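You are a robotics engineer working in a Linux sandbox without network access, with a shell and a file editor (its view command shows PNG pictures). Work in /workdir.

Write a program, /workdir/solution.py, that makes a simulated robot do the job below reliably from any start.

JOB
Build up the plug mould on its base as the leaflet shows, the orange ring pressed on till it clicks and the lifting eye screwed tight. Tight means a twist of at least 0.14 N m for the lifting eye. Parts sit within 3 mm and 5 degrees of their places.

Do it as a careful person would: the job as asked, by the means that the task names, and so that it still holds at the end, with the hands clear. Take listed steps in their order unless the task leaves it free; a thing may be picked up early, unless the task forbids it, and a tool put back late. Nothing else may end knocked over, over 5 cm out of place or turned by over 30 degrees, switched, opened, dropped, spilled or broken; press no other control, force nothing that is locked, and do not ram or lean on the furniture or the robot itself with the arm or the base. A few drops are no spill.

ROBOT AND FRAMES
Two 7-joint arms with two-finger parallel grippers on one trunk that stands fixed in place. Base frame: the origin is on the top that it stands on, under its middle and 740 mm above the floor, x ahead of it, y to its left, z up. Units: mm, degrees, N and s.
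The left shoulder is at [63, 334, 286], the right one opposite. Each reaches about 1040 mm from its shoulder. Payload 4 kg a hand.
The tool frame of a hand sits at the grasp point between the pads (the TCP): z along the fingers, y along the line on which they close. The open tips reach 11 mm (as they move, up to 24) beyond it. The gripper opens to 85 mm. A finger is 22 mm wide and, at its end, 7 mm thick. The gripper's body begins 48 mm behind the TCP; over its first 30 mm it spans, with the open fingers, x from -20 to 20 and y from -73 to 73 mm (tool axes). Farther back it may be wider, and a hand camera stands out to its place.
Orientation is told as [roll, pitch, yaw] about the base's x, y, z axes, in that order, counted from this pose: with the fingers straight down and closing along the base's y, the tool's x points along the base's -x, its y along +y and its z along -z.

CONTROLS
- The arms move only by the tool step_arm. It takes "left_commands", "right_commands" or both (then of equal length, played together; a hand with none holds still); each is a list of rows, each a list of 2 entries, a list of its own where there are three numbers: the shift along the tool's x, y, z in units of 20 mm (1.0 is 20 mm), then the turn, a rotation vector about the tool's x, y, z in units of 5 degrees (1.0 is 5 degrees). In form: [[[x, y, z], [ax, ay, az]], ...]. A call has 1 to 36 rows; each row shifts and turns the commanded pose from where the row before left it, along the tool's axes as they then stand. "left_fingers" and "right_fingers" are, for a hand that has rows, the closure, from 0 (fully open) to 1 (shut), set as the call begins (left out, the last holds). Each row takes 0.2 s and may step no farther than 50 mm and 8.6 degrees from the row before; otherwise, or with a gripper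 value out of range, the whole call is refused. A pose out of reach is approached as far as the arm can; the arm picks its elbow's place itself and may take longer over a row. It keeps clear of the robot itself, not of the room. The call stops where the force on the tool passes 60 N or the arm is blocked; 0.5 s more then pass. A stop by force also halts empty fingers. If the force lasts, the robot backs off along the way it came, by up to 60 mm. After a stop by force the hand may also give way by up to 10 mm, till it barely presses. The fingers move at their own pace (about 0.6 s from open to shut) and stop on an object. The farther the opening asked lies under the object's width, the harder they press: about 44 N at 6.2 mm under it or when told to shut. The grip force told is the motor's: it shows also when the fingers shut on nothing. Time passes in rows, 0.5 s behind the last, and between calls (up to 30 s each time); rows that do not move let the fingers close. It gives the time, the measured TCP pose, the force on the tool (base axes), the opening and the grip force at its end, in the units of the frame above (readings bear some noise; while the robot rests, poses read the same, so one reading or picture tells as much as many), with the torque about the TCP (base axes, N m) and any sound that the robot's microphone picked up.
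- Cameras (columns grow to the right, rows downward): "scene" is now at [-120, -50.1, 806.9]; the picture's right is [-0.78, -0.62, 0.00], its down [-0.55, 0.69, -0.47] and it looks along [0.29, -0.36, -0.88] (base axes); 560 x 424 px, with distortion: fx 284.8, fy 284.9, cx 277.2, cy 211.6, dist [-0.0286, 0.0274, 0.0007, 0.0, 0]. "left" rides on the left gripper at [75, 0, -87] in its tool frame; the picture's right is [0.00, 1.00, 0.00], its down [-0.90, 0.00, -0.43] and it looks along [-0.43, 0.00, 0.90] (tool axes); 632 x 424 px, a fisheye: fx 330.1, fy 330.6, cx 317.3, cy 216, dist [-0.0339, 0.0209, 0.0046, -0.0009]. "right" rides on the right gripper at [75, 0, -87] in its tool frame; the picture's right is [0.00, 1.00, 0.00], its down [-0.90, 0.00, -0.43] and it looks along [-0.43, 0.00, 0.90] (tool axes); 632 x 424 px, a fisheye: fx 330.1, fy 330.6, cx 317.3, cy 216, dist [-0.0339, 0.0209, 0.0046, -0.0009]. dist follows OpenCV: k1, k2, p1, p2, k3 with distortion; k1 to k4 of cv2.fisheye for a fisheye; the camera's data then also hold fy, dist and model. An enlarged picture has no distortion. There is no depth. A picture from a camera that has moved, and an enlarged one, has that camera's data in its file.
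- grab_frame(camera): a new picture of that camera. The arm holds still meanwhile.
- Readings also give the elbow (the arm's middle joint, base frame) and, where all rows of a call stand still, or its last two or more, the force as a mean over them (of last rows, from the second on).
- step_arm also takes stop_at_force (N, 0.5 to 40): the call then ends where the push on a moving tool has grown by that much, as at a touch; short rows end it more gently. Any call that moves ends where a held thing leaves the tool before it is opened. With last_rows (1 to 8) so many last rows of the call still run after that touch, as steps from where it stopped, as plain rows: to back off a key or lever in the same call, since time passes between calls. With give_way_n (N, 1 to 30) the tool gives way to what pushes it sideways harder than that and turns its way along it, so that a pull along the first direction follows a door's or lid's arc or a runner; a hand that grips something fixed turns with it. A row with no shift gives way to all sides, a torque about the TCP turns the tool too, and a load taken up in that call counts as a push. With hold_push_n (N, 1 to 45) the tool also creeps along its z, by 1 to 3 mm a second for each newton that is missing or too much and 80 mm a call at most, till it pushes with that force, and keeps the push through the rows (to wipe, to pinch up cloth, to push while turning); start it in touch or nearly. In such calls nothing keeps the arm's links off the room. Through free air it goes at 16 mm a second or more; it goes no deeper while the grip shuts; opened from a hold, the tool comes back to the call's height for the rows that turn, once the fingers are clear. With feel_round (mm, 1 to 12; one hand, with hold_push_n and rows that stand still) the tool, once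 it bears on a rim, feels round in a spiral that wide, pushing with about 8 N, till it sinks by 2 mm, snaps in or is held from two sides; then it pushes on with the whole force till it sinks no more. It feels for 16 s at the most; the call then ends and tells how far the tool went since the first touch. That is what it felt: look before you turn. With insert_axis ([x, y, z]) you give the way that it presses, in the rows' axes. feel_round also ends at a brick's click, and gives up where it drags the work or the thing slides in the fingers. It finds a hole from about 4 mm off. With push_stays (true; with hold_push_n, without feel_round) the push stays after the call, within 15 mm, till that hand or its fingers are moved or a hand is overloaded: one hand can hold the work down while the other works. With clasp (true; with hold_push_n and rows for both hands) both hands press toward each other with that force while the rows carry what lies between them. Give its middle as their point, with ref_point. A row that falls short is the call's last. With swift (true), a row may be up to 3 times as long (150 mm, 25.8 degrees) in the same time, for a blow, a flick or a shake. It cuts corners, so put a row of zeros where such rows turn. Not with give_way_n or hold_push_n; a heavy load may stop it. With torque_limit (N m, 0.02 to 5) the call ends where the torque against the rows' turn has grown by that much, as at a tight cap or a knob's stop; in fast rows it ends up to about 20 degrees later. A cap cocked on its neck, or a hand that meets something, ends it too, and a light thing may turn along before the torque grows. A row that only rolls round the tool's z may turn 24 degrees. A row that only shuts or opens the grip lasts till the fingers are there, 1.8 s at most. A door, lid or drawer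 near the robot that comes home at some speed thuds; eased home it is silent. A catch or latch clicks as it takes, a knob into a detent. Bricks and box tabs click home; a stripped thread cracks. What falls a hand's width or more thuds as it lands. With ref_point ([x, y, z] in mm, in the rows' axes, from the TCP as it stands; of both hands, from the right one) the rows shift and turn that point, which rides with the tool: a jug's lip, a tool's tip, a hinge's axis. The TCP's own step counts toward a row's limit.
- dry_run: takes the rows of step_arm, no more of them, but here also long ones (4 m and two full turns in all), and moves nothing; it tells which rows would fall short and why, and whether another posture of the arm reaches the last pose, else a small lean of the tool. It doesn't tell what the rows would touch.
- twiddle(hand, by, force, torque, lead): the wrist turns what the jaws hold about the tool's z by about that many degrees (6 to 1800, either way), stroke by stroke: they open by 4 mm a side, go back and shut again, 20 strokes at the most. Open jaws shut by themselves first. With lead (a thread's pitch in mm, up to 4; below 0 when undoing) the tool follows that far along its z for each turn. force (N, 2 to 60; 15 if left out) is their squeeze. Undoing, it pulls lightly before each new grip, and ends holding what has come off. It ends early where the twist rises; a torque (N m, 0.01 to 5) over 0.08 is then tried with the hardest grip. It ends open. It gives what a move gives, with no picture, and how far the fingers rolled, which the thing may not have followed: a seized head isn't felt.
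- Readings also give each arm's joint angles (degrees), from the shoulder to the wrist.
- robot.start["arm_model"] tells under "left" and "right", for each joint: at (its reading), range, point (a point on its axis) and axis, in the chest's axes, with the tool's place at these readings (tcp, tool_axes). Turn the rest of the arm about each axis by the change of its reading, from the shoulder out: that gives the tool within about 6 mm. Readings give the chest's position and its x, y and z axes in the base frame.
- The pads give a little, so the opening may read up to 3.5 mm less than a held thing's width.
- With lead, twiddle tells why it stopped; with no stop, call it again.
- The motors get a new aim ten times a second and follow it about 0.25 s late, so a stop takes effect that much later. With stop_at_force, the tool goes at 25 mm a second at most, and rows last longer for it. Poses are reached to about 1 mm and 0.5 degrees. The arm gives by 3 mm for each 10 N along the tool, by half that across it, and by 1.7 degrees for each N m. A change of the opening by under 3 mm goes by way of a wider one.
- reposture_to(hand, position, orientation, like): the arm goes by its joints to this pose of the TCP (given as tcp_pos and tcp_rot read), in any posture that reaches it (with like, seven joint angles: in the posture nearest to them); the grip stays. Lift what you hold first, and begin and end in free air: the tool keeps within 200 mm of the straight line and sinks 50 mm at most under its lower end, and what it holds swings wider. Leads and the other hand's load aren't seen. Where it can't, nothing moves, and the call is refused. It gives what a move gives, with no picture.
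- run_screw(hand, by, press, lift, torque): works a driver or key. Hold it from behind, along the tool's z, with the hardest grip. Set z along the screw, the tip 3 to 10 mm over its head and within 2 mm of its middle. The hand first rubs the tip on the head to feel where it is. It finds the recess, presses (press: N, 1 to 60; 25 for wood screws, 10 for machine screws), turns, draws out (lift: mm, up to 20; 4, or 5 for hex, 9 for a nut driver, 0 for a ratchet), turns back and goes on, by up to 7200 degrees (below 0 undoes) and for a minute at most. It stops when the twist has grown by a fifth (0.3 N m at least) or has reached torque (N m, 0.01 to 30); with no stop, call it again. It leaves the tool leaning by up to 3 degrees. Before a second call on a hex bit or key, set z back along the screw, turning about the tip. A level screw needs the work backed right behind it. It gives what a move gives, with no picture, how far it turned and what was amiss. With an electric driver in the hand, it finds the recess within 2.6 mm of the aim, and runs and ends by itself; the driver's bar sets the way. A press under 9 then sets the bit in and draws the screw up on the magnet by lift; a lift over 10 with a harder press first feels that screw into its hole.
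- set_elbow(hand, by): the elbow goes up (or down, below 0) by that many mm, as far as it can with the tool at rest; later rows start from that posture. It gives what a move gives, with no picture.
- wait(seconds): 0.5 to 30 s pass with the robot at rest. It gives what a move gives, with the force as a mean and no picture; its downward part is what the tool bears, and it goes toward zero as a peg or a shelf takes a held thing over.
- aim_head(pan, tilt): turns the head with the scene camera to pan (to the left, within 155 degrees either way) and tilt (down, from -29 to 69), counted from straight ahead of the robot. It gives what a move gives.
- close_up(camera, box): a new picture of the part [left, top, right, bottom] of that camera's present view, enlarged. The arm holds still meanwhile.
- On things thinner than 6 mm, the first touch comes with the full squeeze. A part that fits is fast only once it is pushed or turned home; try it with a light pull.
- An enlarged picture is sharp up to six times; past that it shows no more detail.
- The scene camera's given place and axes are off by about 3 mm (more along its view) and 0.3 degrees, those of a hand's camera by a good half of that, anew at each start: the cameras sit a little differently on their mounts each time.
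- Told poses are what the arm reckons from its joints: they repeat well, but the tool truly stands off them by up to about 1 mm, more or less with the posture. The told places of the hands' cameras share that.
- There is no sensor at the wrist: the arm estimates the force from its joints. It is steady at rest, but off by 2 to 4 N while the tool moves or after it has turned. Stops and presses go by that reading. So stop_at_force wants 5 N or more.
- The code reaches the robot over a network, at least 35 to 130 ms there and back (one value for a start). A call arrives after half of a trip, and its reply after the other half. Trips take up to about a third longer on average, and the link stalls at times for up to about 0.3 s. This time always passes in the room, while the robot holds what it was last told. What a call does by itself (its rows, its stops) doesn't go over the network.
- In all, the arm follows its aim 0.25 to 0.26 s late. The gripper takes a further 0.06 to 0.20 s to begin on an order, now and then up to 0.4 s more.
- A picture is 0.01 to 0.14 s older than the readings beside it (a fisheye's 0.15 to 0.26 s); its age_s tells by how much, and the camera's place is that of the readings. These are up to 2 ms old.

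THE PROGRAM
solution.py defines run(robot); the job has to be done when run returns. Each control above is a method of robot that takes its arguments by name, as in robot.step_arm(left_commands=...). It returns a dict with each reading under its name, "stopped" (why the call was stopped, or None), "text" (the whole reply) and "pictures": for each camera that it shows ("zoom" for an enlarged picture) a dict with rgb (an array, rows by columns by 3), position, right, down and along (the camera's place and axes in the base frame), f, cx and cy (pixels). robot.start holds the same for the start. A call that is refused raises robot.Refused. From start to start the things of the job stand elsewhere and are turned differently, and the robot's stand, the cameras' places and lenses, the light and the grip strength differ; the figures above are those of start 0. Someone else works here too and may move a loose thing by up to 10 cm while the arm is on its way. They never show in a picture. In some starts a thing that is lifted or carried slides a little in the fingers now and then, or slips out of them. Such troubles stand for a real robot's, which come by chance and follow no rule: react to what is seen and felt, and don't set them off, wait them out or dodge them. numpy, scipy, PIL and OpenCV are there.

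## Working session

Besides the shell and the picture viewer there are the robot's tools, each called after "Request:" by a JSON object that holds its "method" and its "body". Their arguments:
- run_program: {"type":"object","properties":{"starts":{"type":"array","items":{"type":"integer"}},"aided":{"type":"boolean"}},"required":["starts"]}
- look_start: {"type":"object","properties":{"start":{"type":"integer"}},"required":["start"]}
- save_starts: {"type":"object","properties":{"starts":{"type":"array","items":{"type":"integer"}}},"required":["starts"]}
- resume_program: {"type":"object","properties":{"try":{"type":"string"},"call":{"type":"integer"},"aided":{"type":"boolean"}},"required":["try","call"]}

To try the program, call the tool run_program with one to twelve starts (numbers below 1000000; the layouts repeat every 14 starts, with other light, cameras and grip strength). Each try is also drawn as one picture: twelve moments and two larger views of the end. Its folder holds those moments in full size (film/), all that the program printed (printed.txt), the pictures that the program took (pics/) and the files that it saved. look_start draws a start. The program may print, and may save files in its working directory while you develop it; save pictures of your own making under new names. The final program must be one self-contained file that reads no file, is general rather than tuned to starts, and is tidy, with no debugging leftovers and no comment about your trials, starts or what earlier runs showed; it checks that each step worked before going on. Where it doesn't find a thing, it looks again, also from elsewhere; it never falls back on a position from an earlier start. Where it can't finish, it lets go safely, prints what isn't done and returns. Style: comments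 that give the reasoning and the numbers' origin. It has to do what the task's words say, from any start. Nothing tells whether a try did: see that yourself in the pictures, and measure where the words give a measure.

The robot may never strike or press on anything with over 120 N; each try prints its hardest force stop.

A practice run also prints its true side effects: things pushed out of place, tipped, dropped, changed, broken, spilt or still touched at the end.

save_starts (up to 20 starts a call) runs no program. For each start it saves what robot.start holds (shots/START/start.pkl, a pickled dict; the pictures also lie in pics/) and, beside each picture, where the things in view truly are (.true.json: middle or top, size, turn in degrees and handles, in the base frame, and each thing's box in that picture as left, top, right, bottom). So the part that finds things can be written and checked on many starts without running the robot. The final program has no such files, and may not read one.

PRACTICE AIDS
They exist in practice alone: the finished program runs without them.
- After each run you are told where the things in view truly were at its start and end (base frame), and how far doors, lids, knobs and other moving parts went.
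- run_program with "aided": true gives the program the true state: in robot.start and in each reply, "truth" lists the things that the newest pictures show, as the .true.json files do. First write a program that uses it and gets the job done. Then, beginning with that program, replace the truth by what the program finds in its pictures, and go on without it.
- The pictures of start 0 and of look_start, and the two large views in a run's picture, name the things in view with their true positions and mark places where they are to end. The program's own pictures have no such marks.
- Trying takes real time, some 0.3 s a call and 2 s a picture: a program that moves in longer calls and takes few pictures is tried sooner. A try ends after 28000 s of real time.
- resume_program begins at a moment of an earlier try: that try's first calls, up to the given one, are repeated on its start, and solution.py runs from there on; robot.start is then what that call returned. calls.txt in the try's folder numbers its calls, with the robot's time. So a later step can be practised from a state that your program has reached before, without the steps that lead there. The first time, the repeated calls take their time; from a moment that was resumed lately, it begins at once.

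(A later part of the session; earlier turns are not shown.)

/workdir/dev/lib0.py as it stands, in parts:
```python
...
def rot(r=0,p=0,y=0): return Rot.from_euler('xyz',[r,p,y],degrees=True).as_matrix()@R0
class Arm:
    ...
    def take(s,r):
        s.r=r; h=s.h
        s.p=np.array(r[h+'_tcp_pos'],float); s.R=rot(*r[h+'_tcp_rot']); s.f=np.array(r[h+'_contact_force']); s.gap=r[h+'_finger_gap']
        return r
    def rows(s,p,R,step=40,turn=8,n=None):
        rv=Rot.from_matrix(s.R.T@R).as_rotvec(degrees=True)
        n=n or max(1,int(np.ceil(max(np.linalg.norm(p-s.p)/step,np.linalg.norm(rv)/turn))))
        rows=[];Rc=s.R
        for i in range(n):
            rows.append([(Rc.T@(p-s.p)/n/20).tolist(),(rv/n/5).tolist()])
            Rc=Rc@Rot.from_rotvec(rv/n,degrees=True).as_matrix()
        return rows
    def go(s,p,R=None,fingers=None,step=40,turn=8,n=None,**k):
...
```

View /workdir/pics/m2.png

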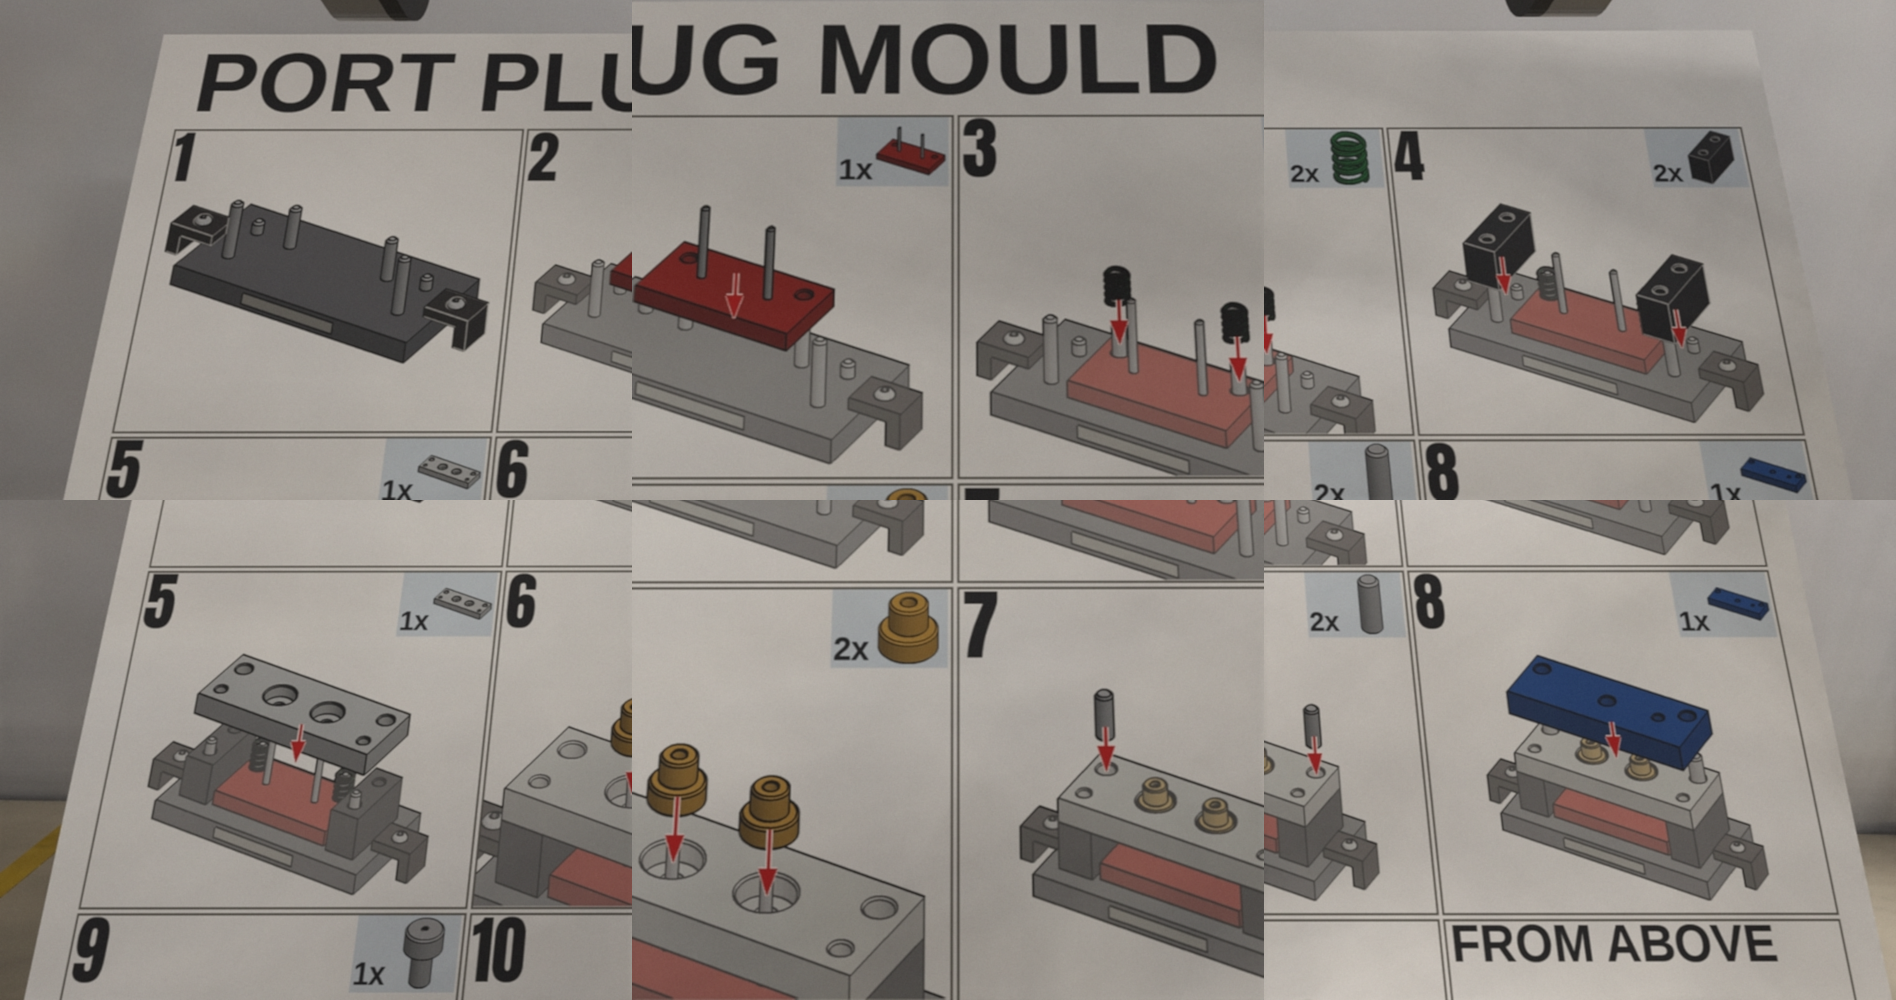

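```bash
cd /workdir
cat dev/lib0.py > solution.py; cat >> solution.py <<'E'
def run(robot):
    a=Arm(robot); b=Arm(robot,'left')
    def dry(a,*poses):
        p0,R0_=a.p,a.R; rows=[]
        for p,R in poses:
            rows+=a.rows(np.array(p,float),R,n=1); a.p,a.R=np.array(p,float),R
        a.p,a.R=p0,R0_
        r=robot.dry_run(**{a.h+'_commands':rows})
        print(a.h,poses[-1][0],{k:v for k,v in r.items() if k in('text',)},list(r.keys()))
    dry(a,([222,-401,200],rot(0,0,90)),([222,-401,40],rot(0,0,90)))
    dry(a,([222,-401,200],rot(0,-25,90)),([222,-401,40],rot(0,-25,90)))
    dry(a,([222,-401,200],rot(0,25,90)),([222,-401,40],rot(0,25,90)))
    dry(a,([222,-355,250],rot(0,0,90)),([222,-355,125],rot(0,0,90)))
    dry(a,([310,-330,250],rot(0,0,90)),([310,-330,20],rot(0,0,90)))
    dry(a,([290,-330,250],rot(0,0,90)),([290,-330,20],rot(0,0,90)))
    dry(b,([222,-355,200],rot(0,0,0)),([222,-355,125],rot(0,0,0)))
    dry(b,([222,-355,200],rot(0,0,90)),([222,-355,125],rot(0,0,90)))
    dry(b,([111,-237,200],rot(0,0,0)),([111,-237,40],rot(0,0,0)))
    dry(b,([111,-237,200],rot(0,0,90)),([111,-237,40],rot(0,0,90)))
    dry(b,([111,-237,200],rot(0,0,-90)),([111,-237,40],rot(0,0,-90)))
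    dry(b,([111,-237,200],rot(0,0,180)),([111,-237,40],rot(0,0,180)))
    dry(b,([26,-125,200],rot(0,0,0)),([26,-125,40],rot(0,0,0)))
    dry(b,([26,-125,200],rot(0,0,-90)),([26,-125,40],rot(0,0,-90)))
    a.go([400,-450,200],rot(0,0,40))
    Z=[[0,0,0],[0,0,0]]
    def show(r,tag): print(tag,r['t'],r['right_tcp_pos'],r['right_tcp_rot'],r['right_contact_force'],r['right_joint angles'],r['right_finger_gap'])
    for i in range(4): show(robot.step_arm(right_commands=[Z]),'zero')
    show(robot.wait(seconds=1),'wait')
    for i in range(8): show(robot.step_arm(right_commands=[[[0.01,0,0],[0,0,0]]]),'x+0.2')
    for i in range(8): show(robot.step_arm(right_commands=[[[-0.01,0,0],[0,0,0]]]),'x-0.2')
    for i in range(6): show(robot.step_arm(right_commands=[[[0,0,0.05],[0,0,0]]]),'z+1')
    for i in range(6): show(robot.step_arm(right_commands=[[[0,0,0],[0,0,0.04]]]),'rz+.2')
    for c in (0.2,0.4,0.6,0.8,1.0,0.9,0.5): show(robot.step_arm(right_commands=[Z],right_fingers=c),'f%s'%c)
E
```

```text
(no output)
```

Request:
{"method": "run_program", "body": {"starts": [1]}}

```text
start 1: the program ran to its end; ended at 37 s after 55 calls; force stops 0; side effects: none; picture: runs/006_start1/film.png
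truly, at the start (base frame, mm): ejector plate middle [365.0, -508.0, 32.0], turned 55.0 degrees; core plate middle [259.0, -673.0, 9.0], turned 75.0 degrees; cavity plate middle [95.0, -598.0, 11.0], turned 63.0 degrees; return spring middle [111.0, -237.0, 29.0], turned 86.0 degrees; spacer block middle [391.0, -213.0, 17.0], turned 110.0 degrees; core insert middle [397.0, -350.0, 11.0], turned 81.0 degrees; guide pillar middle [171.0, -241.0, 21.0], turned 86.0 degrees; return spring middle [116.0, -177.0, 29.0], turned 86.0 degrees; spacer block middle [342.0, -97.0, 17.0], turned 106.0 degrees; core insert middle [310.0, -157.0, 11.0], turned 56.0 degrees; guide pillar middle [175.0, -181.0, 21.0], turned 86.0 degrees; sprue bush middle [180.0, -121.0, 21.0], turned 86.0 degrees; locating ring middle [249.0, -109.0, 6.0], turned -95.0 degrees; lifting eye middle [120.0, -117.0, 33.0], turned 86.0 degrees; spare coil middle [297.0, 49.0, 14.0], turned 98.0 degrees; filter bowl middle [202.0, -840.0, 88.0], turned 90.0 degrees
truly, at the end (base frame, mm): ejector plate middle [365.0, -508.0, 32.0], turned 55.0 degrees; core plate middle [259.0, -673.0, 9.0], turned 75.0 degrees; cavity plate middle [95.0, -598.0, 11.0], turned 63.0 degrees; return spring middle [111.0, -237.0, 29.0], turned 86.0 degrees; spacer block middle [391.0, -213.0, 17.0], turned 110.0 degrees; core insert middle [397.0, -350.0, 11.0], turned 81.0 degrees; guide pillar middle [171.0, -241.0, 21.0], turned 86.0 degrees; return spring middle [116.0, -177.0, 29.0], turned 86.0 degrees; spacer block middle [342.0, -97.0, 17.0], turned 106.0 degrees; core insert middle [310.0, -157.0, 11.0], turned 56.0 degrees; guide pillar middle [175.0, -181.0, 21.0], turned 86.0 degrees; sprue bush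 middle [180.0, -121.0, 21.0], turned 86.0 degrees; locating ring middle [249.0, -109.0, 6.0], turned -95.0 degrees; lifting eye middle [120.0, -117.0, 33.0], turned 86.0 degrees; spare coil middle [297.0, 49.0, 14.0], turned 98.0 degrees; pin holder middle [145.0, -179.0, 14.0], turned 86.0 degrees
450.0, 199.4] [0.0, 0.2, 40.0] [-2.8, 1.3, -2.1] [-10.5, 14.6, 11.0, 111.5, -3.1, 54.4, -117.0] 85.2
x-0.2 19.9 [400.2, -450.0, 199.4] [0.0, 0.2, 40.0] [-2.8, 1.1, -2.1] [-10.5, 14.5, 11.0, 111.5, -3.1, 54.4, -117.0] 85.2
z+1 20.6 [400.2, -450.5, 198.2] [0.0, 0.2, 40.0] [-3.1, 1.2, -2.5] [-10.5, 14.6, 11.0, 111.6, -3.2, 54.2, -116.9] 85.2
z+1 21.4 [400.2, -449.9, 197.2] [0.0, 0.2, 40.0] [-3.3, 1.1, -2.0] [-10.5, 14.7, 11.0, 111.7, -3.2, 54.0, -116.9] 85.2
z+1 22.2 [400.4, -450.2, 196.4] [0.0, 0.2, 40.0] [-3.9, 1.1, -2.2] [-10.5, 14.8, 11.0, 111.8, -3.2, 53.8, -116.9] 85.2
z+1 22.9 [400.3, -450.2, 196.4] [0.0, 0.2, 40.0] [-3.6, 1.1, -2.1] [-10.5, 14.8, 11.0, 111.8, -3.2, 53.8, -116.9] 85.2
z+1 23.7 [400.1, -450.2, 195.2] [0.0, 0.2, 40.0] [-4.1, 0.9, -2.5] [-10.6, 14.9, 11.0, 111.9, -3.2, 53.6, -116.9] 85.2
z+1 24.5 [400.2, -449.9, 194.1] [0.0, 0.2, 40.0] [-4.5, 0.8, -2.3] [-10.6, 15.0, 11.0, 112.0, -3.3, 53.4, -116.8] 85.2
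rz+.2 25.3 [400.3, -450.0, 194.2] [0.0, 0.2, 40.0] [-4.3, 0.7, -2.4] [-10.6, 15.0, 11.0, 112.0, -3.3, 53.4, -116.8] 85.2
rz+.2 26.0 [400.3, -449.9, 194.2] [0.0, 0.2, 39.4] [-3.9, 0.8, -2.3] [-10.5, 15.0, 11.1, 112.0, -3.3, 53.4, -117.3] 85.2
rz+.2 26.8 [400.3, -449.9, 194.2] [0.0, 0.2, 39.5] [-4.0, 0.8, -2.2] [-10.5, 15.0, 11.1, 112.0, -3.3, 53.4, -117.3] 85.2
rz+.2 27.6 [400.3, -450.0, 194.2] [0.0, 0.2, 39.5] [-3.8, 0.8, -2.3] [-10.5, 15.0, 11.1, 112.0, -3.3, 53.4, -117.3] 85.2
rz+.2 28.4 [400.3, -449.9, 194.2] [0.0, 0.2, 39.0] [-4.0, 0.7, -2.1] [-10.4, 15.0, 11.2, 112.0, -3.3, 53.4, -117.8] 85.2
rz+.2 29.1 [400.3, -450.0, 194.2] [0.0, 0.2, 39.0] [-3.9, 0.7, -2.0] [-10.4, 15.0, 11.2, 112.0, -3.3, 53.4, -117.8] 85.2
f0.2 30.3 [400.3, -450.0, 194.2] [0.0, 0.2, 39.0] [-4.0, 0.6, -2.0] [-10.4, 15.0, 11.2, 112.0, -3.3, 53.4, -117.8] 68.0
f0.4 31.3 [400.3, -450.0, 194.2] [0.0, 0.2, 39.0] [-4.2, 0.5, -1.9] [-10.4, 15.0, 11.2, 112.0, -3.3, 53.4, -117.8] 51.1
f0.6 32.2 [400.3, -450.0, 194.2] [0.0, 0.2, 39.0] [-4.1, 0.6, -1.7] [-10.4, 15.0, 11.2, 112.0, -3.3, 53.4, -117.8] 34.0
f0.8 33.2 [400.3, -449.9, 194.2] [0.0, 0.2, 39.0] [-4.1, 0.7, -1.7] [-10.4, 15.0, 11.2, 112.0, -3.3, 53.4, -117.8] 17.2
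f1.0 34.2 [400.3, -449.9, 194.2] [0.0, 0.2, 39.0] [-4.0, 0.6, -1.6] [-10.4, 15.0, 11.2, 112.0, -3.3, 53.4, -117.8] 0.0
f0.9 35.7 [400.3, -449.9, 194.2] [0.0, 0.2, 39.0] [-4.1, 0.4, -1.5] [-10.4, 15.0, 11.2, 112.0, -3.3, 53.4, -117.8] 7.9
f0.5 36.9 [400.3, -449.9, 194.2] [0.0, 0.2, 39.0] [-3.8, 0.3, -1.6] [-10.4, 15.0, 11.2, 112.0, -3.3, 53.4, -117.8] 42.8
```

```bash
cd /workdir; cat $(ls -d runs/* | tail -1)/printed.txt
```

```text
right [222, -401, 40] {'text': 'right hand would fall short: row 2 (row 2: joint 4 at its end (1 is at the shoulder); short by 98.0 mm and 0.0 degrees; no clear posture reaches the last pose from here; it does with the tool turned by [0.0, 15.0, 0.0] degrees about the base axes)'} ['stopped', 'text', 'right hand would fall short', 'pictures']
right [222, -401, 40] {'text': 'every row is in reach'} ['stopped', 'text', 'every row is in reach', 'pictures']
right [222, -401, 40] {'text': 'right hand would fall short: row 2 (row 2: joint 4 at its end (1 is at the shoulder); short by 128.0 mm and 0.0 degrees; no clear posture reaches the last pose from here; it does with the tool turned by [-11.0, 10.0, -4.0] degrees about the base axes)'} ['stopped', 'text', 'right hand would fall short', 'pictures']
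right [222, -355, 125] {'text': 'right hand would fall short: row 2 (row 2: joint 4 at its end (1 is at the shoulder); short by 29.0 mm and 0.0 degrees; no clear posture reaches the last pose from here; it does with the tool turned by [-11.0, 11.0, 0.0] degrees about the base axes)'} ['stopped', 'text', 'right hand would fall short', 'pictures']
right [310, -330, 20] {'text': 'every row is in reach'} ['stopped', 'text', 'every row is in reach', 'pictures']
right [290, -330, 20] {'text': 'every row is in reach'} ['stopped', 'text', 'every row is in reach', 'pictures']
left [222, -355, 125] {'text': 'every row is in reach'} ['stopped', 'text', 'every row is in reach', 'pictures']
left [222, -355, 125] {'text': 'every row is in reach'} ['stopped', 'text', 'every row is in reach', 'pictures']
left [111, -237, 40] {'text': 'left hand would fall short: row 1, 2 (row 1: the arm would meet the other arm; short by 20.0 mm and 0.0 degrees; no clear posture reaches the last pose from here; it does with the tool turned by [-30.0, 0.0, 0.0] degrees about the base axes)'} ['stopped', 'text', 'left hand would fall short', 'pictures']
left [111, -237, 40] {'text': 'left hand would fall short: row 1, 2 (row 1: the arm would meet the other arm; short by 37.0 mm and 8.0 degrees; no clear posture reaches the last pose from here; it does with the tool turned by [-11.0, 11.0, 0.0] degrees about the base axes)'} ['stopped', 'text', 'left hand would fall short', 'pictures']
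left [111, -237, 40] {'text': 'left hand would fall short: row 1, 2 (row 1: the arm would meet the other arm; short by 14.0 mm and 3.0 degrees; no clear posture reaches the last pose from here; it does with the tool turned by [0.0, 15.0, 0.0] degrees about the base axes)'} ['stopped', 'text', 'left hand would fall short', 'pictures']
left [111, -237, 40] {'text': 'left hand would fall short: row 1, 2 (row 1: joint 6, 7 at its end (1 is at the shoulder); short by 157.0 mm and 68.0 degrees; no clear posture reaches the last pose from here; it does with the tool turned by [-30.0, 0.0, 0.0] degrees about the base axes)'} ['stopped', 'text', 'left hand would fall short', 'pictures']
left [26, -125, 40] {'text': 'every row is in reach'} ['stopped', 'text', 'every row is in reach', 'pictures']
left [26, -125, 40] {'text': 'every row is in reach'} ['stopped', 'text', 'every row is in reach', 'pictures']
go [ 400 -450  200] -> [ 399.3 -449.6  199.4] [0.0, 0.4, 40.2] f [-3.3  1.5 -1.7] gap 85.2 None [-10.4, 14.5, 11.0, 111.6, -3.0, 54.4, -117.0] t 2.8
zero 3.6 [400.3, -450.4, 199.5] [0.0, 0.2, 40.0] [-3.5, 1.4, -2.2] [-10.5, 14.5, 11.0, 111.5, -3.1, 54.4, -117.0] 85.2
zero 4.4 [400.2, -450.4, 199.5] [0.0, 0.2, 40.0] [-3.5, 1.4, -2.2] [-10.5, 14.5, 11.0, 111.5, -3.1, 54.4, -117.0] 85.2
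zero 5.2 [400.2, -450.4, 199.6] [0.0, 0.2, 40.0] [-3.5, 1.4, -2.1] [-10.5, 14.5, 11.0, 111.5, -3.1, 54.4, -117.0] 85.2
zero 5.9 [400.2, -450.4, 199.5] [0.0, 0.2, 40.0] [-3.5, 1.5, -2.2] [-10.5, 14.5, 11.0, 111.5, -3.1, 54.4, -117.0] 85.2
wait 7.5 [400.2, -450.4, 199.5] [0.0, 0.2, 40.0] [-3.4, 1.5, -2.3] [-10.5, 14.5, 11.0, 111.5, -3.1, 54.4, -117.0] 85.2
x+0.2 8.3 [400.2, -450.4, 199.5] [0.0, 0.2, 40.0] [-3.4, 1.5, -2.1] [-10.5, 14.5, 11.0, 111.5, -3.1, 54.4, -117.0] 85.2
x+0.2 9.0 [400.2, -450.4, 199.5] [0.0, 0.2, 40.0] [-3.3, 1.5, -2.2] [-10.5, 14.5, 11.0, 111.5, -3.1, 54.4, -117.0] 85.2
x+0.2 9.8 [400.2, -450.4, 199.5] [0.0, 0.2, 40.0] [-3.2, 1.5, -2.1] [-10.5, 14.5, 11.0, 111.5, -3.1, 54.4, -117.0] 85.2
x+0.2 10.6 [400.2, -450.4, 199.5] [0.0, 0.2, 40.0] [-3.2, 1.5, -2.2] [-10.5, 14.5, 11.0, 111.5, -3.1, 54.4, -117.0] 85.2
x+0.2 11.4 [399.6, -450.9, 199.5] [0.0, 0.2, 40.0] [-3.0, 1.4, -2.2] [-10.7, 14.5, 11.1, 111.5, -3.1, 54.4, -116.8] 85.2
x+0.2 12.1 [399.7, -450.8, 199.6] [0.0, 0.2, 40.0] [-3.1, 1.2, -2.3] [-10.6, 14.5, 11.1, 111.5, -3.1, 54.4, -116.8] 85.2
x+0.2 12.9 [399.7, -450.8, 199.5] [0.0, 0.2, 40.0] [-3.2, 1.3, -2.1] [-10.6, 14.5, 11.1, 111.5, -3.1, 54.4, -116.8] 85.2
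x+0.2 13.7 [399.7, -450.8, 199.5] [0.0, 0.2, 40.0] [-3.1, 1.4, -2.2] [-10.6, 14.5, 11.1, 111.5, -3.1, 54.4, -116.8] 85.2
x-0.2 14.4 [399.7, -450.8, 199.5] [0.0, 0.2, 40.0] [-3.1, 1.5, -2.3] [-10.6, 14.5, 11.1, 111.5, -3.1, 54.4, -116.8] 85.2
x-0.2 15.2 [399.7, -450.8, 199.5] [0.0, 0.2, 40.0] [-3.1, 1.6, -2.1] [-10.6, 14.5, 11.1, 111.5, -3.1, 54.4, -116.8] 85.2
x-0.2 16.0 [399.7, -450.8, 199.5] [0.0, 0.2, 40.0] [-3.1, 1.5, -2.2] [-10.6, 14.5, 11.1, 111.5, -3.1, 54.4, -116.8] 85.2
x-0.2 16.8 [399.7, -450.8, 199.5] [0.0, 0.2, 40.0] [-3.1, 1.7, -2.2] [-10.6, 14.5, 11.1, 111.5, -3.1, 54.4, -116.8] 85.2
x-0.2 17.5 [399.7, -450.8, 199.5] [0.0, 0.2, 40.0] [-3.0, 1.5, -2.1] [-10.6, 14.5, 11.1, 111.5, -3.1, 54.4, -116.8] 85.2
x-0.2 18.3 [400.2, -450.0, 199.4] [0.0, 0.2, 40.0] [-2.9, 1.2, -2.1] [-10.5, 14.6, 11.0, 111.5, -3.1, 54.4, -117.0] 85.2
x-0.2 19.1 [400.1, -450.0, 199.4] [0.0, 0.2, 40.0] [-2.8, 1.3, -2.1] [-10.5, 14.6, 11.0, 111.5, -3.1, 54.4, -117.0] 85.2
x-0.2 19.9 [400.2, -450.0, 199.4] [0.0, 0.2, 40.0] [-2.8, 1.1, -2.1] [-10.5, 14.5, 11.0, 111.5, -3.1, 54.4, -117.0] 85.2
z+1 20.6 [400.2, -450.5, 198.2] [0.0, 0.2, 40.0] [-3.1, 1.2, -2.5] [-10.5, 14.6, 11.0, 111.6, -3.2, 54.2, -116.9] 85.2
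z+1 21.4 [400.2, -449.9, 197.2] [0.0, 0.2, 40.0] [-3.3, 1.1, -2.0] [-10.5, 14.7, 11.0, 111.7, -3.2, 54.0, -116.9] 85.2
z+1 22.2 [400.4, -450.2, 196.4] [0.0, 0.2, 40.0] [-3.9, 1.1, -2.2] [-10.5, 14.8, 11.0, 111.8, -3.2, 53.8, -116.9] 85.2
z+1 22.9 [400.3, -450.2, 196.4] [0.0, 0.2, 40.0] [-3.6, 1.1, -2.1] [-10.5, 14.8, 11.0, 111.8, -3.2, 53.8, -116.9] 85.2
z+1 23.7 [400.1, -450.2, 195.2] [0.0, 0.2, 40.0] [-4.1, 0.9, -2.5] [-10.6, 14.9, 11.0, 111.9, -3.2, 53.6, -116.9] 85.2
z+1 24.5 [400.2, -449.9, 194.1] [0.0, 0.2, 40.0] [-4.5, 0.8, -2.3] [-10.6, 15.0, 11.0, 112.0, -3.3, 53.4, -116.8] 85.2
rz+.2 25.3 [400.3, -450.0, 194.2] [0.0, 0.2, 40.0] [-4.3, 0.7, -2.4] [-10.6, 15.0, 11.0, 112.0, -3.3, 53.4, -116.8] 85.2
rz+.2 26.0 [400.3, -449.9, 194.2] [0.0, 0.2, 39.4] [-3.9, 0.8, -2.3] [-10.5, 15.0, 11.1, 112.0, -3.3, 53.4, -117.3] 85.2
rz+.2 26.8 [400.3, -449.9, 194.2] [0.0, 0.2, 39.5] [-4.0, 0.8, -2.2] [-10.5, 15.0, 11.1, 112.0, -3.3, 53.4, -117.3] 85.2
rz+.2 27.6 [400.3, -450.0, 194.2] [0.0, 0.2, 39.5] [-3.8, 0.8, -2.3] [-10.5, 15.0, 11.1, 112.0, -3.3, 53.4, -117.3] 85.2
rz+.2 28.4 [400.3, -449.9, 194.2] [0.0, 0.2, 39.0] [-4.0, 0.7, -2.1] [-10.4, 15.0, 11.2, 112.0, -3.3, 53.4, -117.8] 85.2
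rz+.2 29.1 [400.3, -450.0, 194.2] [0.0, 0.2, 39.0] [-3.9, 0.7, -2.0] [-10.4, 15.0, 11.2, 112.0, -3.3, 53.4, -117.8] 85.2
f0.2 30.3 [400.3, -450.0, 194.2] [0.0, 0.2, 39.0] [-4.0, 0.6, -2.0] [-10.4, 15.0, 11.2, 112.0, -3.3, 53.4, -117.8] 68.0
f0.4 31.3 [400.3, -450.0, 194.2] [0.0, 0.2, 39.0] [-4.2, 0.5, -1.9] [-10.4, 15.0, 11.2, 112.0, -3.3, 53.4, -117.8] 51.1
f0.6 32.2 [400.3, -450.0, 194.2] [0.0, 0.2, 39.0] [-4.1, 0.6, -1.7] [-10.4, 15.0, 11.2, 112.0, -3.3, 53.4, -117.8] 34.0
f0.8 33.2 [400.3, -449.9, 194.2] [0.0, 0.2, 39.0] [-4.1, 0.7, -1.7] [-10.4, 15.0, 11.2, 112.0, -3.3, 53.4, -117.8] 17.2
f1.0 34.2 [400.3, -449.9, 194.2] [0.0, 0.2, 39.0] [-4.0, 0.6, -1.6] [-10.4, 15.0, 11.2, 112.0, -3.3, 53.4, -117.8] 0.0
f0.9 35.7 [400.3, -449.9, 194.2] [0.0, 0.2, 39.0] [-4.1, 0.4, -1.5] [-10.4, 15.0, 11.2, 112.0, -3.3, 53.4, -117.8] 7.9
f0.5 36.9 [400.3, -449.9, 194.2] [0.0, 0.2, 39.0] [-3.8, 0.3, -1.6] [-10.4, 15.0, 11.2, 112.0, -3.3, 53.4, -117.8] 42.8
```

```bash
cd /workdir
cat dev/lib0.py > solution.py; cat >> solution.py <<'E'
def run(robot):
    a=Arm(robot)
    log=[]
    s=robot.start['pictures']['scene']
    c=s['position']+s['along']*(-s['position'][2]/s['along'][2]); print('aim',c)
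    def snap():
        a.take(robot.step_arm(right_commands=[[[0,0,0],[0,0,0]]]))
        p=robot.grab_frame(camera='right')['pictures']['right']; log.append((p,{k:v for k,v in a.r.items() if k not in('pictures','text')}))
    for p,y in (([420,-520,330],0),([400,-250,330],20)):
        a.go(p,rot(0,25,y)); snap()
    pickle.dump(log,open('log.pkl','wb'))
E
```

```text
(no output)
```

Request:
{"method": "run_program", "body": {"starts": [0,2,3,5,6,10,13]}}

```text
start 0: the program ran to its end; ended at 5 s after 6 calls; force stops 0; side effects: none; picture: runs/007_start0/film.png
truly, at the start (base frame, mm): ejector plate middle [338.0, -541.0, 32.0], turned 55.0 degrees; core plate middle [211.0, -620.0, 9.0], turned 102.0 degrees; cavity plate middle [68.0, -572.0, 11.0], turned 111.0 degrees; return spring middle [100.0, -242.0, 29.0], turned 99.0 degrees; spacer block middle [371.0, -227.0, 17.0], turned 97.0 degrees; core insert middle [224.0, -222.0, 11.0], turned 118.0 degrees; guide pillar middle [159.0, -233.0, 21.0], turned 99.0 degrees; return spring middle [91.0, -183.0, 29.0], turned 99.0 degrees; spacer block middle [334.0, -173.0, 17.0], turned 113.0 degrees; core insert middle [371.0, -280.0, 11.0], turned 109.0 degrees; guide pillar middle [150.0, -174.0, 21.0], turned 99.0 degrees; sprue bush middle [141.0, -114.0, 21.0], turned 99.0 degrees; locating ring middle [260.0, -115.0, 6.0], turned -97.0 degrees; lifting eye middle [81.0, -124.0, 33.0], turned 99.0 degrees; spare coil middle [297.0, 49.0, 14.0], turned 98.0 degrees; brown kit box left front ear middle [329.0, 167.0, 2.0], turned to -0.0 degrees (shut 90.0, open 0.0)
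truly, at the end (base frame, mm): ejector plate middle [338.0, -541.0, 32.0], turned 55.0 degrees; core plate middle [211.0, -620.0, 9.0], turned 102.0 degrees; cavity plate middle [68.0, -572.0, 11.0], turned 111.0 degrees; return spring middle [100.0, -242.0, 29.0], turned 99.0 degrees; spacer block middle [371.0, -227.0, 17.0], turned 97.0 degrees; core insert middle [224.0, -222.0, 11.0], turned 118.0 degrees; guide pillar middle [159.0, -233.0, 21.0], turned 99.0 degrees; return spring middle [91.0, -183.0, 29.0], turned 99.0 degrees; spacer block middle [334.0, -173.0, 17.0], turned 113.0 degrees; core insert middle [371.0, -280.0, 11.0], turned 109.0 degrees; guide pillar middle [150.0, -174.0, 21.0], turned 99.0 degrees; sprue bush middle [141.0, -114.0, 21.0], turned 99.0 degrees; locating ring middle [260.0, -115.0, 6.0], turned -97.0 degrees; lifting eye middle [81.0, -124.0, 33.0], turned 99.0 degrees; spare coil middle [297.0, 49.0, 14.0], turned 98.0 degrees; brown kit box left front ear middle [329.0, 167.0, 2.0], turned to -0.0 degrees (shut 90.0, open 0.0)
truly, parts that move: brown kit box left front ear turns from 90 (shut) to 0 (open) degrees: -0 at the start, -0 to -0 on the way, -0 at the end
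aim [ 145.2871905  -382.80370831    0.        ]
go [ 420 -520  330] -> [ 420.3 -519.5  330.2] [0.3, 24.9, 0.3] f [-1.8 -2.5  0. ] gap 85.3 None [7.4, 38.0, 58.3, 67.6, -13.7, 107.7, -132.4] t 1.4
go [ 400 -250  330] -> [ 400.3 -249.8  328.5] [-0.5, 25.1, 19.8] f [-0.3 -1.6  0.2] gap 85.3 None [47.7, 30.3, 55.0, 78.5, -12.9, 105.9, -152.9] t 4.3

start 2: the program ran to its end; ended at 5 s after 6 calls; force stops 0; side effects: none; picture: runs/007_start2/film.png
truly, at the start (base frame, mm): ejector plate middle [370.0, -539.0, 32.0], turned 83.0 degrees; core plate middle [184.0, -656.0, 9.0], turned 108.0 degrees; cavity plate middle [41.0, -503.0, 11.0], turned 69.0 degrees; return spring middle [71.0, -196.0, 29.0], turned 63.0 degrees; spacer block middle [319.0, -333.0, 17.0], turned 75.0 degrees; core insert middle [302.0, -268.0, 11.0], turned 80.0 degrees; guide pillar middle [125.0, -223.0, 21.0], turned 63.0 degrees; return spring middle [98.0, -142.0, 29.0], turned 63.0 degrees; spacer block middle [361.0, -157.0, 17.0], turned 79.0 degrees; core insert middle [373.0, -244.0, 11.0], turned 107.0 degrees; guide pillar middle [152.0, -169.0, 21.0], turned 63.0 degrees; sprue bush middle [179.0, -116.0, 21.0], turned 63.0 degrees; locating ring middle [320.0, -68.0, 6.0], turned -112.0 degrees; lifting eye middle [125.0, -89.0, 33.0], turned 63.0 degrees; spare coil middle [297.0, 49.0, 14.0], turned 98.0 degrees; brown kit box left front ear middle [329.0, 167.0, 2.0], turned to -0.0 degrees (shut 90.0, open 0.0)
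truly, at the end (base frame, mm): ejector plate middle [370.0, -539.0, 32.0], turned 83.0 degrees; core plate middle [184.0, -656.0, 9.0], turned 108.0 degrees; cavity plate middle [41.0, -503.0, 11.0], turned 69.0 degrees; return spring middle [71.0, -196.0, 29.0], turned 63.0 degrees; spacer block middle [319.0, -333.0, 17.0], turned 75.0 degrees; core insert middle [302.0, -268.0, 11.0], turned 80.0 degrees; guide pillar middle [125.0, -223.0, 21.0], turned 63.0 degrees; return spring middle [98.0, -142.0, 29.0], turned 63.0 degrees; spacer block middle [361.0, -157.0, 17.0], turned 79.0 degrees; core insert middle [373.0, -244.0, 11.0], turned 107.0 degrees; guide pillar middle [152.0, -169.0, 21.0], turned 63.0 degrees; sprue bush middle [179.0, -116.0, 21.0], turned 63.0 degrees; locating ring middle [320.0, -68.0, 6.0], turned -112.0 degrees; lifting eye middle [125.0, -89.0, 33.0], turned 63.0 degrees; spare coil middle [297.0, 49.0, 14.0], turned 98.0 degrees; pin holder middle [125.0, -156.0, 14.0], turned 63.0 degrees
truly, parts that move: brown kit box left front ear turns from 90 (shut) to 0 (open) degrees: -0 at the start, -0 to -0 on the way, -0 at the end
aim [ 338.99129902 -417.20911765    0.        ]
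go [ 420 -520  330] -> [ 420.  -519.7  330. ] [0.2, 25.1, 0.4] f [ 2.  -1.2 -1.4] gap 85.0 None [1.8, 34.5, 44.5, 67.3, -7.5, 106.4, -139.2] t 1.4
go [ 400 -250  330] -> [ 401.7 -249.8  329.8] [-0.2, 25.2, 19.8] f [ 3.1  0.4 -1.3] gap 85.0 None [38.1, 26.6, 37.5, 77.6, -7.7, 104.9, -160.8] t 4.3

start 3: the program ran to its end; ended at 5 s after 6 calls; force stops 0; side effects: none; picture: runs/007_start3/film.png
truly, at the start (base frame, mm): ejector plate middle [421.0, -574.0, 32.0], turned 101.0 degrees; core plate middle [320.0, -594.0, 9.0], turned 97.0 degrees; cavity plate middle [136.0, -568.0, 11.0], turned 124.0 degrees; return spring middle [179.0, -219.0, 29.0], turned 115.0 degrees; spacer block middle [369.0, -255.0, 17.0], turned 100.0 degrees; core insert middle [300.0, -172.0, 11.0], turned 90.0 degrees; guide pillar middle [233.0, -194.0, 21.0], turned 115.0 degrees; return spring middle [154.0, -165.0, 29.0], turned 115.0 degrees; spacer block middle [373.0, -196.0, 17.0], turned 76.0 degrees; core insert middle [323.0, -106.0, 11.0], turned 86.0 degrees; guide pillar middle [208.0, -140.0, 21.0], turned 115.0 degrees; sprue bush middle [183.0, -85.0, 21.0], turned 115.0 degrees; locating ring middle [429.0, -115.0, 6.0], turned -66.0 degrees; lifting eye middle [129.0, -110.0, 33.0], turned 115.0 degrees; filter bowl middle [252.0, -790.0, 88.0], turned 90.0 degrees; baffle nut middle [252.0, -790.0, 87.0], turned 90.0 degrees
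truly, at the end (base frame, mm): ejector plate middle [421.0, -574.0, 32.0], turned 101.0 degrees; core plate middle [320.0, -594.0, 9.0], turned 97.0 degrees; cavity plate middle [136.0, -568.0, 11.0], turned 124.0 degrees; return spring middle [179.0, -219.0, 29.0], turned 115.0 degrees; spacer block middle [369.0, -255.0, 17.0], turned 100.0 degrees; core insert middle [300.0, -172.0, 11.0], turned 90.0 degrees; guide pillar middle [233.0, -194.0, 21.0], turned 115.0 degrees; return spring middle [154.0, -165.0, 29.0], turned 115.0 degrees; spacer block middle [373.0, -196.0, 17.0], turned 76.0 degrees; core insert middle [323.0, -106.0, 11.0], turned 86.0 degrees; guide pillar middle [208.0, -140.0, 21.0], turned 115.0 degrees; sprue bush middle [183.0, -85.0, 21.0], turned 115.0 degrees; locating ring middle [429.0, -115.0, 6.0], turned -66.0 degrees; lifting eye middle [129.0, -110.0, 33.0], turned 115.0 degrees; spare coil middle [347.0, 99.0, 14.0], turned 98.0 degrees; pin holder middle [181.0, -152.0, 14.0], turned 115.0 degrees
aim [ 185.37020649 -224.97587676    0.        ]
go [ 420 -520  330] -> [ 419.6 -519.8  330.5] [-0.5, 24.8, -0.3] f [-5.   0.   0.6] gap 85.2 None [-11.2, 30.6, 18.0, 67.1, 3.1, 105.4, -151.3] t 1.4
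go [ 400 -250  330] -> [ 400.2 -248.6  331.1] [0.4, 25.2, 20.2] f [-3.9 -0.8  0.4] gap 85.2 None [19.0, 24.0, 6.4, 76.8, 0.3, 104.3, -172.4] t 4.4

start 5: the program ran to its end; ended at 7 s after 6 calls; force stops 0; side effects: none; picture: runs/007_start5/film.png
truly, at the start (base frame, mm): ejector plate middle [377.0, -485.0, 32.0], turned 100.0 degrees; core plate middle [306.0, -634.0, 9.0], turned 90.0 degrees; cavity plate middle [175.0, -468.0, 11.0], turned 128.0 degrees; return spring middle [91.0, -212.0, 29.0], turned 99.0 degrees; spacer block middle [333.0, -233.0, 17.0], turned 76.0 degrees; core insert middle [253.0, -133.0, 11.0], turned 74.0 degrees; guide pillar middle [150.0, -202.0, 21.0], turned 99.0 degrees; return spring middle [82.0, -153.0, 29.0], turned 99.0 degrees; spacer block middle [396.0, -62.0, 17.0], turned 83.0 degrees; core insert middle [366.0, -150.0, 11.0], turned 61.0 degrees; guide pillar middle [141.0, -143.0, 21.0], turned 99.0 degrees; sprue bush middle [131.0, -84.0, 21.0], turned 99.0 degrees; locating ring middle [440.0, -130.0, 6.0], turned -57.0 degrees; lifting eye middle [72.0, -93.0, 33.0], turned 99.0 degrees; spare coil middle [347.0, 99.0, 14.0], turned 98.0 degrees; filter bowl middle [252.0, -790.0, 88.0], turned 90.0 degrees
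truly, at the end (base frame, mm): ejector plate middle [377.0, -485.0, 32.0], turned 100.0 degrees; core plate middle [306.0, -634.0, 9.0], turned 90.0 degrees; cavity plate middle [175.0, -468.0, 11.0], turned 128.0 degrees; return spring middle [91.0, -212.0, 29.0], turned 99.0 degrees; spacer block middle [333.0, -233.0, 17.0], turned 76.0 degrees; core insert middle [253.0, -133.0, 11.0], turned 74.0 degrees; guide pillar middle [150.0, -202.0, 21.0], turned 99.0 degrees; return spring middle [82.0, -153.0, 29.0], turned 99.0 degrees; spacer block middle [396.0, -62.0, 17.0], turned 83.0 degrees; core insert middle [366.0, -150.0, 11.0], turned 61.0 degrees; guide pillar middle [141.0, -143.0, 21.0], turned 99.0 degrees; sprue bush middle [131.0, -84.0, 21.0], turned 99.0 degrees; locating ring middle [440.0, -130.0, 6.0], turned -57.0 degrees; lifting eye middle [72.0, -93.0, 33.0], turned 99.0 degrees; spare coil middle [347.0, 99.0, 14.0], turned 98.0 degrees; seal carton middle [227.0, 95.0, 13.0], turned 85.0 degrees
aim [ 246.47345172 -190.5027303     0.        ]
go [ 420 -520  330] -> [ 419.7 -520.1  330.4] [0.1, 24.8, 0.2] f [-1.9  0.6 -0.2] gap 85.2 None [3.2, 34.9, 47.6, 67.6, -8.8, 106.4, -137.9] t 1.4
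go [ 400 -250  330] -> [ 401.1 -250.8  329.5] [0.1, 25.5, 20.0] f [-1.2  0.2 -0.2] gap 85.2 None [39.9, 27.4, 41.0, 77.6, -8.8, 105.4, -158.9] t 5.0

start 6: the program ran to its end; ended at 5 s after 6 calls; force stops 0; side effects: none; picture: runs/007_start6/film.png
truly, at the start (base frame, mm): ejector plate middle [742.0, -332.0, 32.0], turned 132.0 degrees; core plate middle [695.0, -543.0, 9.0], turned 108.0 degrees; cavity plate middle [570.0, -631.0, 11.0], turned 153.0 degrees; return spring middle [316.0, -439.0, 29.0], turned 124.0 degrees; spacer block middle [489.0, -213.0, 17.0], turned 111.0 degrees; core insert middle [356.0, -260.0, 11.0], turned 131.0 degrees; guide pillar middle [365.0, -405.0, 21.0], turned 124.0 degrees; return spring middle [282.0, -389.0, 29.0], turned 124.0 degrees; spacer block middle [439.0, -104.0, 17.0], turned 134.0 degrees; core insert middle [354.0, -184.0, 11.0], turned 144.0 degrees; guide pillar middle [331.0, -355.0, 21.0], turned 124.0 degrees; sprue bush middle [298.0, -306.0, 21.0], turned 124.0 degrees; locating ring middle [287.0, -69.0, 6.0], turned -31.0 degrees; lifting eye middle [248.0, -340.0, 33.0], turned 124.0 degrees; spare coil middle [246.0, 33.0, 14.0], turned 143.0 degrees; leaflet middle [225.0, -590.0, 133.0], turned 137.0 degrees
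truly, at the end (base frame, mm): ejector plate middle [742.0, -332.0, 32.0], turned 132.0 degrees; core plate middle [695.0, -543.0, 9.0], turned 108.0 degrees; cavity plate middle [570.0, -631.0, 11.0], turned 153.0 degrees; return spring middle [316.0, -439.0, 29.0], turned 124.0 degrees; spacer block middle [489.0, -213.0, 17.0], turned 111.0 degrees; core insert middle [356.0, -260.0, 11.0], turned 131.0 degrees; guide pillar middle [365.0, -405.0, 21.0], turned 124.0 degrees; return spring middle [282.0, -389.0, 29.0], turned 124.0 degrees; spacer block middle [439.0, -104.0, 17.0], turned 134.0 degrees; core insert middle [354.0, -184.0, 11.0], turned 144.0 degrees; guide pillar middle [331.0, -355.0, 21.0], turned 124.0 degrees; sprue bush middle [298.0, -306.0, 21.0], turned 124.0 degrees; locating ring middle [287.0, -69.0, 6.0], turned -31.0 degrees; lifting eye middle [248.0, -340.0, 33.0], turned 124.0 degrees; spare coil middle [246.0, 33.0, 14.0], turned 143.0 degrees; pin holder middle [307.0, -372.0, 14.0], turned 124.0 degrees
aim [ 317.66478149 -288.41349614    0.        ]
go [ 420 -520  330] -> [ 419.6 -520.   329.8] [0.2, 25.2, 0.2] f [-0.5  0.9  1.8] gap 85.3 None [8.7, 39.5, 62.3, 67.6, -15.4, 108.4, -130.3] t 1.4
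go [ 400 -250  330] -> [ 400.5 -249.8  329.1] [-0.1, 24.9, 19.6] f [-0.3 -1.  -0.9] gap 85.3 None [49.7, 31.8, 60.3, 78.6, -15.2, 106.8, -150.1] t 4.2

start 10: the program ran to its end; ended at 5 s after 6 calls; force stops 0; side effects: none; picture: runs/007_start10/film.png
truly, at the start (base frame, mm): ejector plate middle [418.0, -489.0, 32.0], turned 90.0 degrees; core plate middle [332.0, -485.0, 9.0], turned 91.0 degrees; cavity plate middle [182.0, -373.0, 11.0], turned 95.0 degrees; return spring middle [142.0, -143.0, 29.0], turned 114.0 degrees; spacer block middle [371.0, -176.0, 17.0], turned 117.0 degrees; core insert middle [419.0, -120.0, 11.0], turned 74.0 degrees; guide pillar middle [197.0, -119.0, 21.0], turned 114.0 degrees; return spring middle [118.0, -88.0, 29.0], turned 114.0 degrees; spacer block middle [406.0, -9.0, 17.0], turned 60.0 degrees; core insert middle [299.0, -71.0, 11.0], turned 80.0 degrees; guide pillar middle [173.0, -64.0, 21.0], turned 114.0 degrees; sprue bush middle [149.0, -9.0, 21.0], turned 114.0 degrees; locating ring middle [391.0, 75.0, 6.0], turned -88.0 degrees; lifting eye middle [94.0, -33.0, 33.0], turned 114.0 degrees; filter bowl middle [252.0, -690.0, 88.0], turned 90.0 degrees; baffle nut middle [252.0, -690.0, 87.0], turned 90.0 degrees
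truly, at the end (base frame, mm): ejector plate middle [418.0, -489.0, 32.0], turned 90.0 degrees; core plate middle [332.0, -485.0, 9.0], turned 91.0 degrees; cavity plate middle [182.0, -373.0, 11.0], turned 95.0 degrees; return spring middle [142.0, -143.0, 29.0], turned 114.0 degrees; spacer block middle [371.0, -176.0, 17.0], turned 117.0 degrees; core insert middle [419.0, -120.0, 11.0], turned 74.0 degrees; guide pillar middle [197.0, -119.0, 21.0], turned 114.0 degrees; return spring middle [118.0, -88.0, 29.0], turned 114.0 degrees; spacer block middle [406.0, -9.0, 17.0], turned 60.0 degrees; core insert middle [299.0, -71.0, 11.0], turned 80.0 degrees; guide pillar middle [173.0, -64.0, 21.0], turned 114.0 degrees; sprue bush middle [149.0, -9.0, 21.0], turned 114.0 degrees; locating ring middle [391.0, 75.0, 6.0], turned -88.0 degrees; lifting eye middle [94.0, -33.0, 33.0], turned 114.0 degrees; pin holder middle [145.0, -76.0, 14.0], turned 114.0 degrees
aim [ 314.23759819 -358.00701024    0.        ]
go [ 420 -520  330] -> [ 420.3 -520.1  330.7] [-0.2, 24.8, 0.0] f [ 1.3  0.9 -0.9] gap 85.1 None [-14.7, 30.4, 11.9, 66.7, 5.1, 105.7, -153.4] t 1.4
go [ 400 -250  330] -> [ 399.9 -249.7  330. ] [-0.4, 24.7, 19.8] f [ 2.8  0.  -1.7] gap 85.1 None [15.3, 23.7, 0.4, 77.2, 2.3, 103.7, -175.1] t 4.3

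start 13: the program ran to its end; ended at 7 s after 6 calls; force stops 0; side effects: none; picture: runs/007_start13/film.png
truly, at the start (base frame, mm): ejector plate middle [319.0, -565.0, 32.0], turned 91.0 degrees; core plate middle [191.0, -547.0, 9.0], turned 78.0 degrees; cavity plate middle [51.0, -530.0, 11.0], turned 54.0 degrees; return spring middle [69.0, -206.0, 29.0], turned 83.0 degrees; spacer block middle [330.0, -150.0, 17.0], turned 66.0 degrees; core insert middle [225.0, -122.0, 11.0], turned 70.0 degrees; guide pillar middle [129.0, -213.0, 21.0], turned 83.0 degrees; return spring middle [76.0, -146.0, 29.0], turned 83.0 degrees; spacer block middle [350.0, -8.0, 17.0], turned 75.0 degrees; core insert middle [212.0, -48.0, 11.0], turned 100.0 degrees; guide pillar middle [136.0, -153.0, 21.0], turned 83.0 degrees; sprue bush middle [143.0, -94.0, 21.0], turned 83.0 degrees; locating ring middle [129.0, 22.0, 6.0], turned -109.0 degrees; lifting eye middle [83.0, -87.0, 33.0], turned 83.0 degrees; filter bowl middle [202.0, -740.0, 88.0], turned 90.0 degrees; baffle nut middle [202.0, -740.0, 87.0], turned 90.0 degrees
truly, at the end (base frame, mm): ejector plate middle [319.0, -565.0, 32.0], turned 91.0 degrees; core plate middle [191.0, -547.0, 9.0], turned 78.0 degrees; cavity plate middle [51.0, -530.0, 11.0], turned 54.0 degrees; return spring middle [69.0, -206.0, 29.0], turned 83.0 degrees; spacer block middle [330.0, -150.0, 17.0], turned 66.0 degrees; core insert middle [225.0, -122.0, 11.0], turned 70.0 degrees; guide pillar middle [129.0, -213.0, 21.0], turned 83.0 degrees; return spring middle [76.0, -146.0, 29.0], turned 83.0 degrees; spacer block middle [350.0, -8.0, 17.0], turned 75.0 degrees; core insert middle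 [212.0, -48.0, 11.0], turned 100.0 degrees; guide pillar middle [136.0, -153.0, 21.0], turned 83.0 degrees; sprue bush middle [143.0, -94.0, 21.0], turned 83.0 degrees; locating ring middle [129.0, 22.0, 6.0], turned -109.0 degrees; lifting eye middle [83.0, -87.0, 33.0], turned 83.0 degrees; spare coil middle [297.0, 149.0, 14.0], turned 98.0 degrees; pin holder middle [106.0, -150.0, 14.0], turned 83.0 degrees
aim [ 237.55970334 -262.62619395    0.        ]
go [ 420 -520  330] -> [ 419.8 -520.1  330.3] [0.0, 24.9, 0.0] f [-0.5 -2.2  1.6] gap 85.1 None [-0.9, 33.1, 38.4, 67.4, -4.9, 105.8, -142.4] t 1.5
go [ 400 -250  330] -> [ 400.7 -250.8  329.7] [-0.1, 25.1, 20.0] f [-1.9 -1.8  1. ] gap 85.1 None [33.9, 25.3, 30.2, 77.7, -5.5, 104.3, -163.6] t 5.2
```

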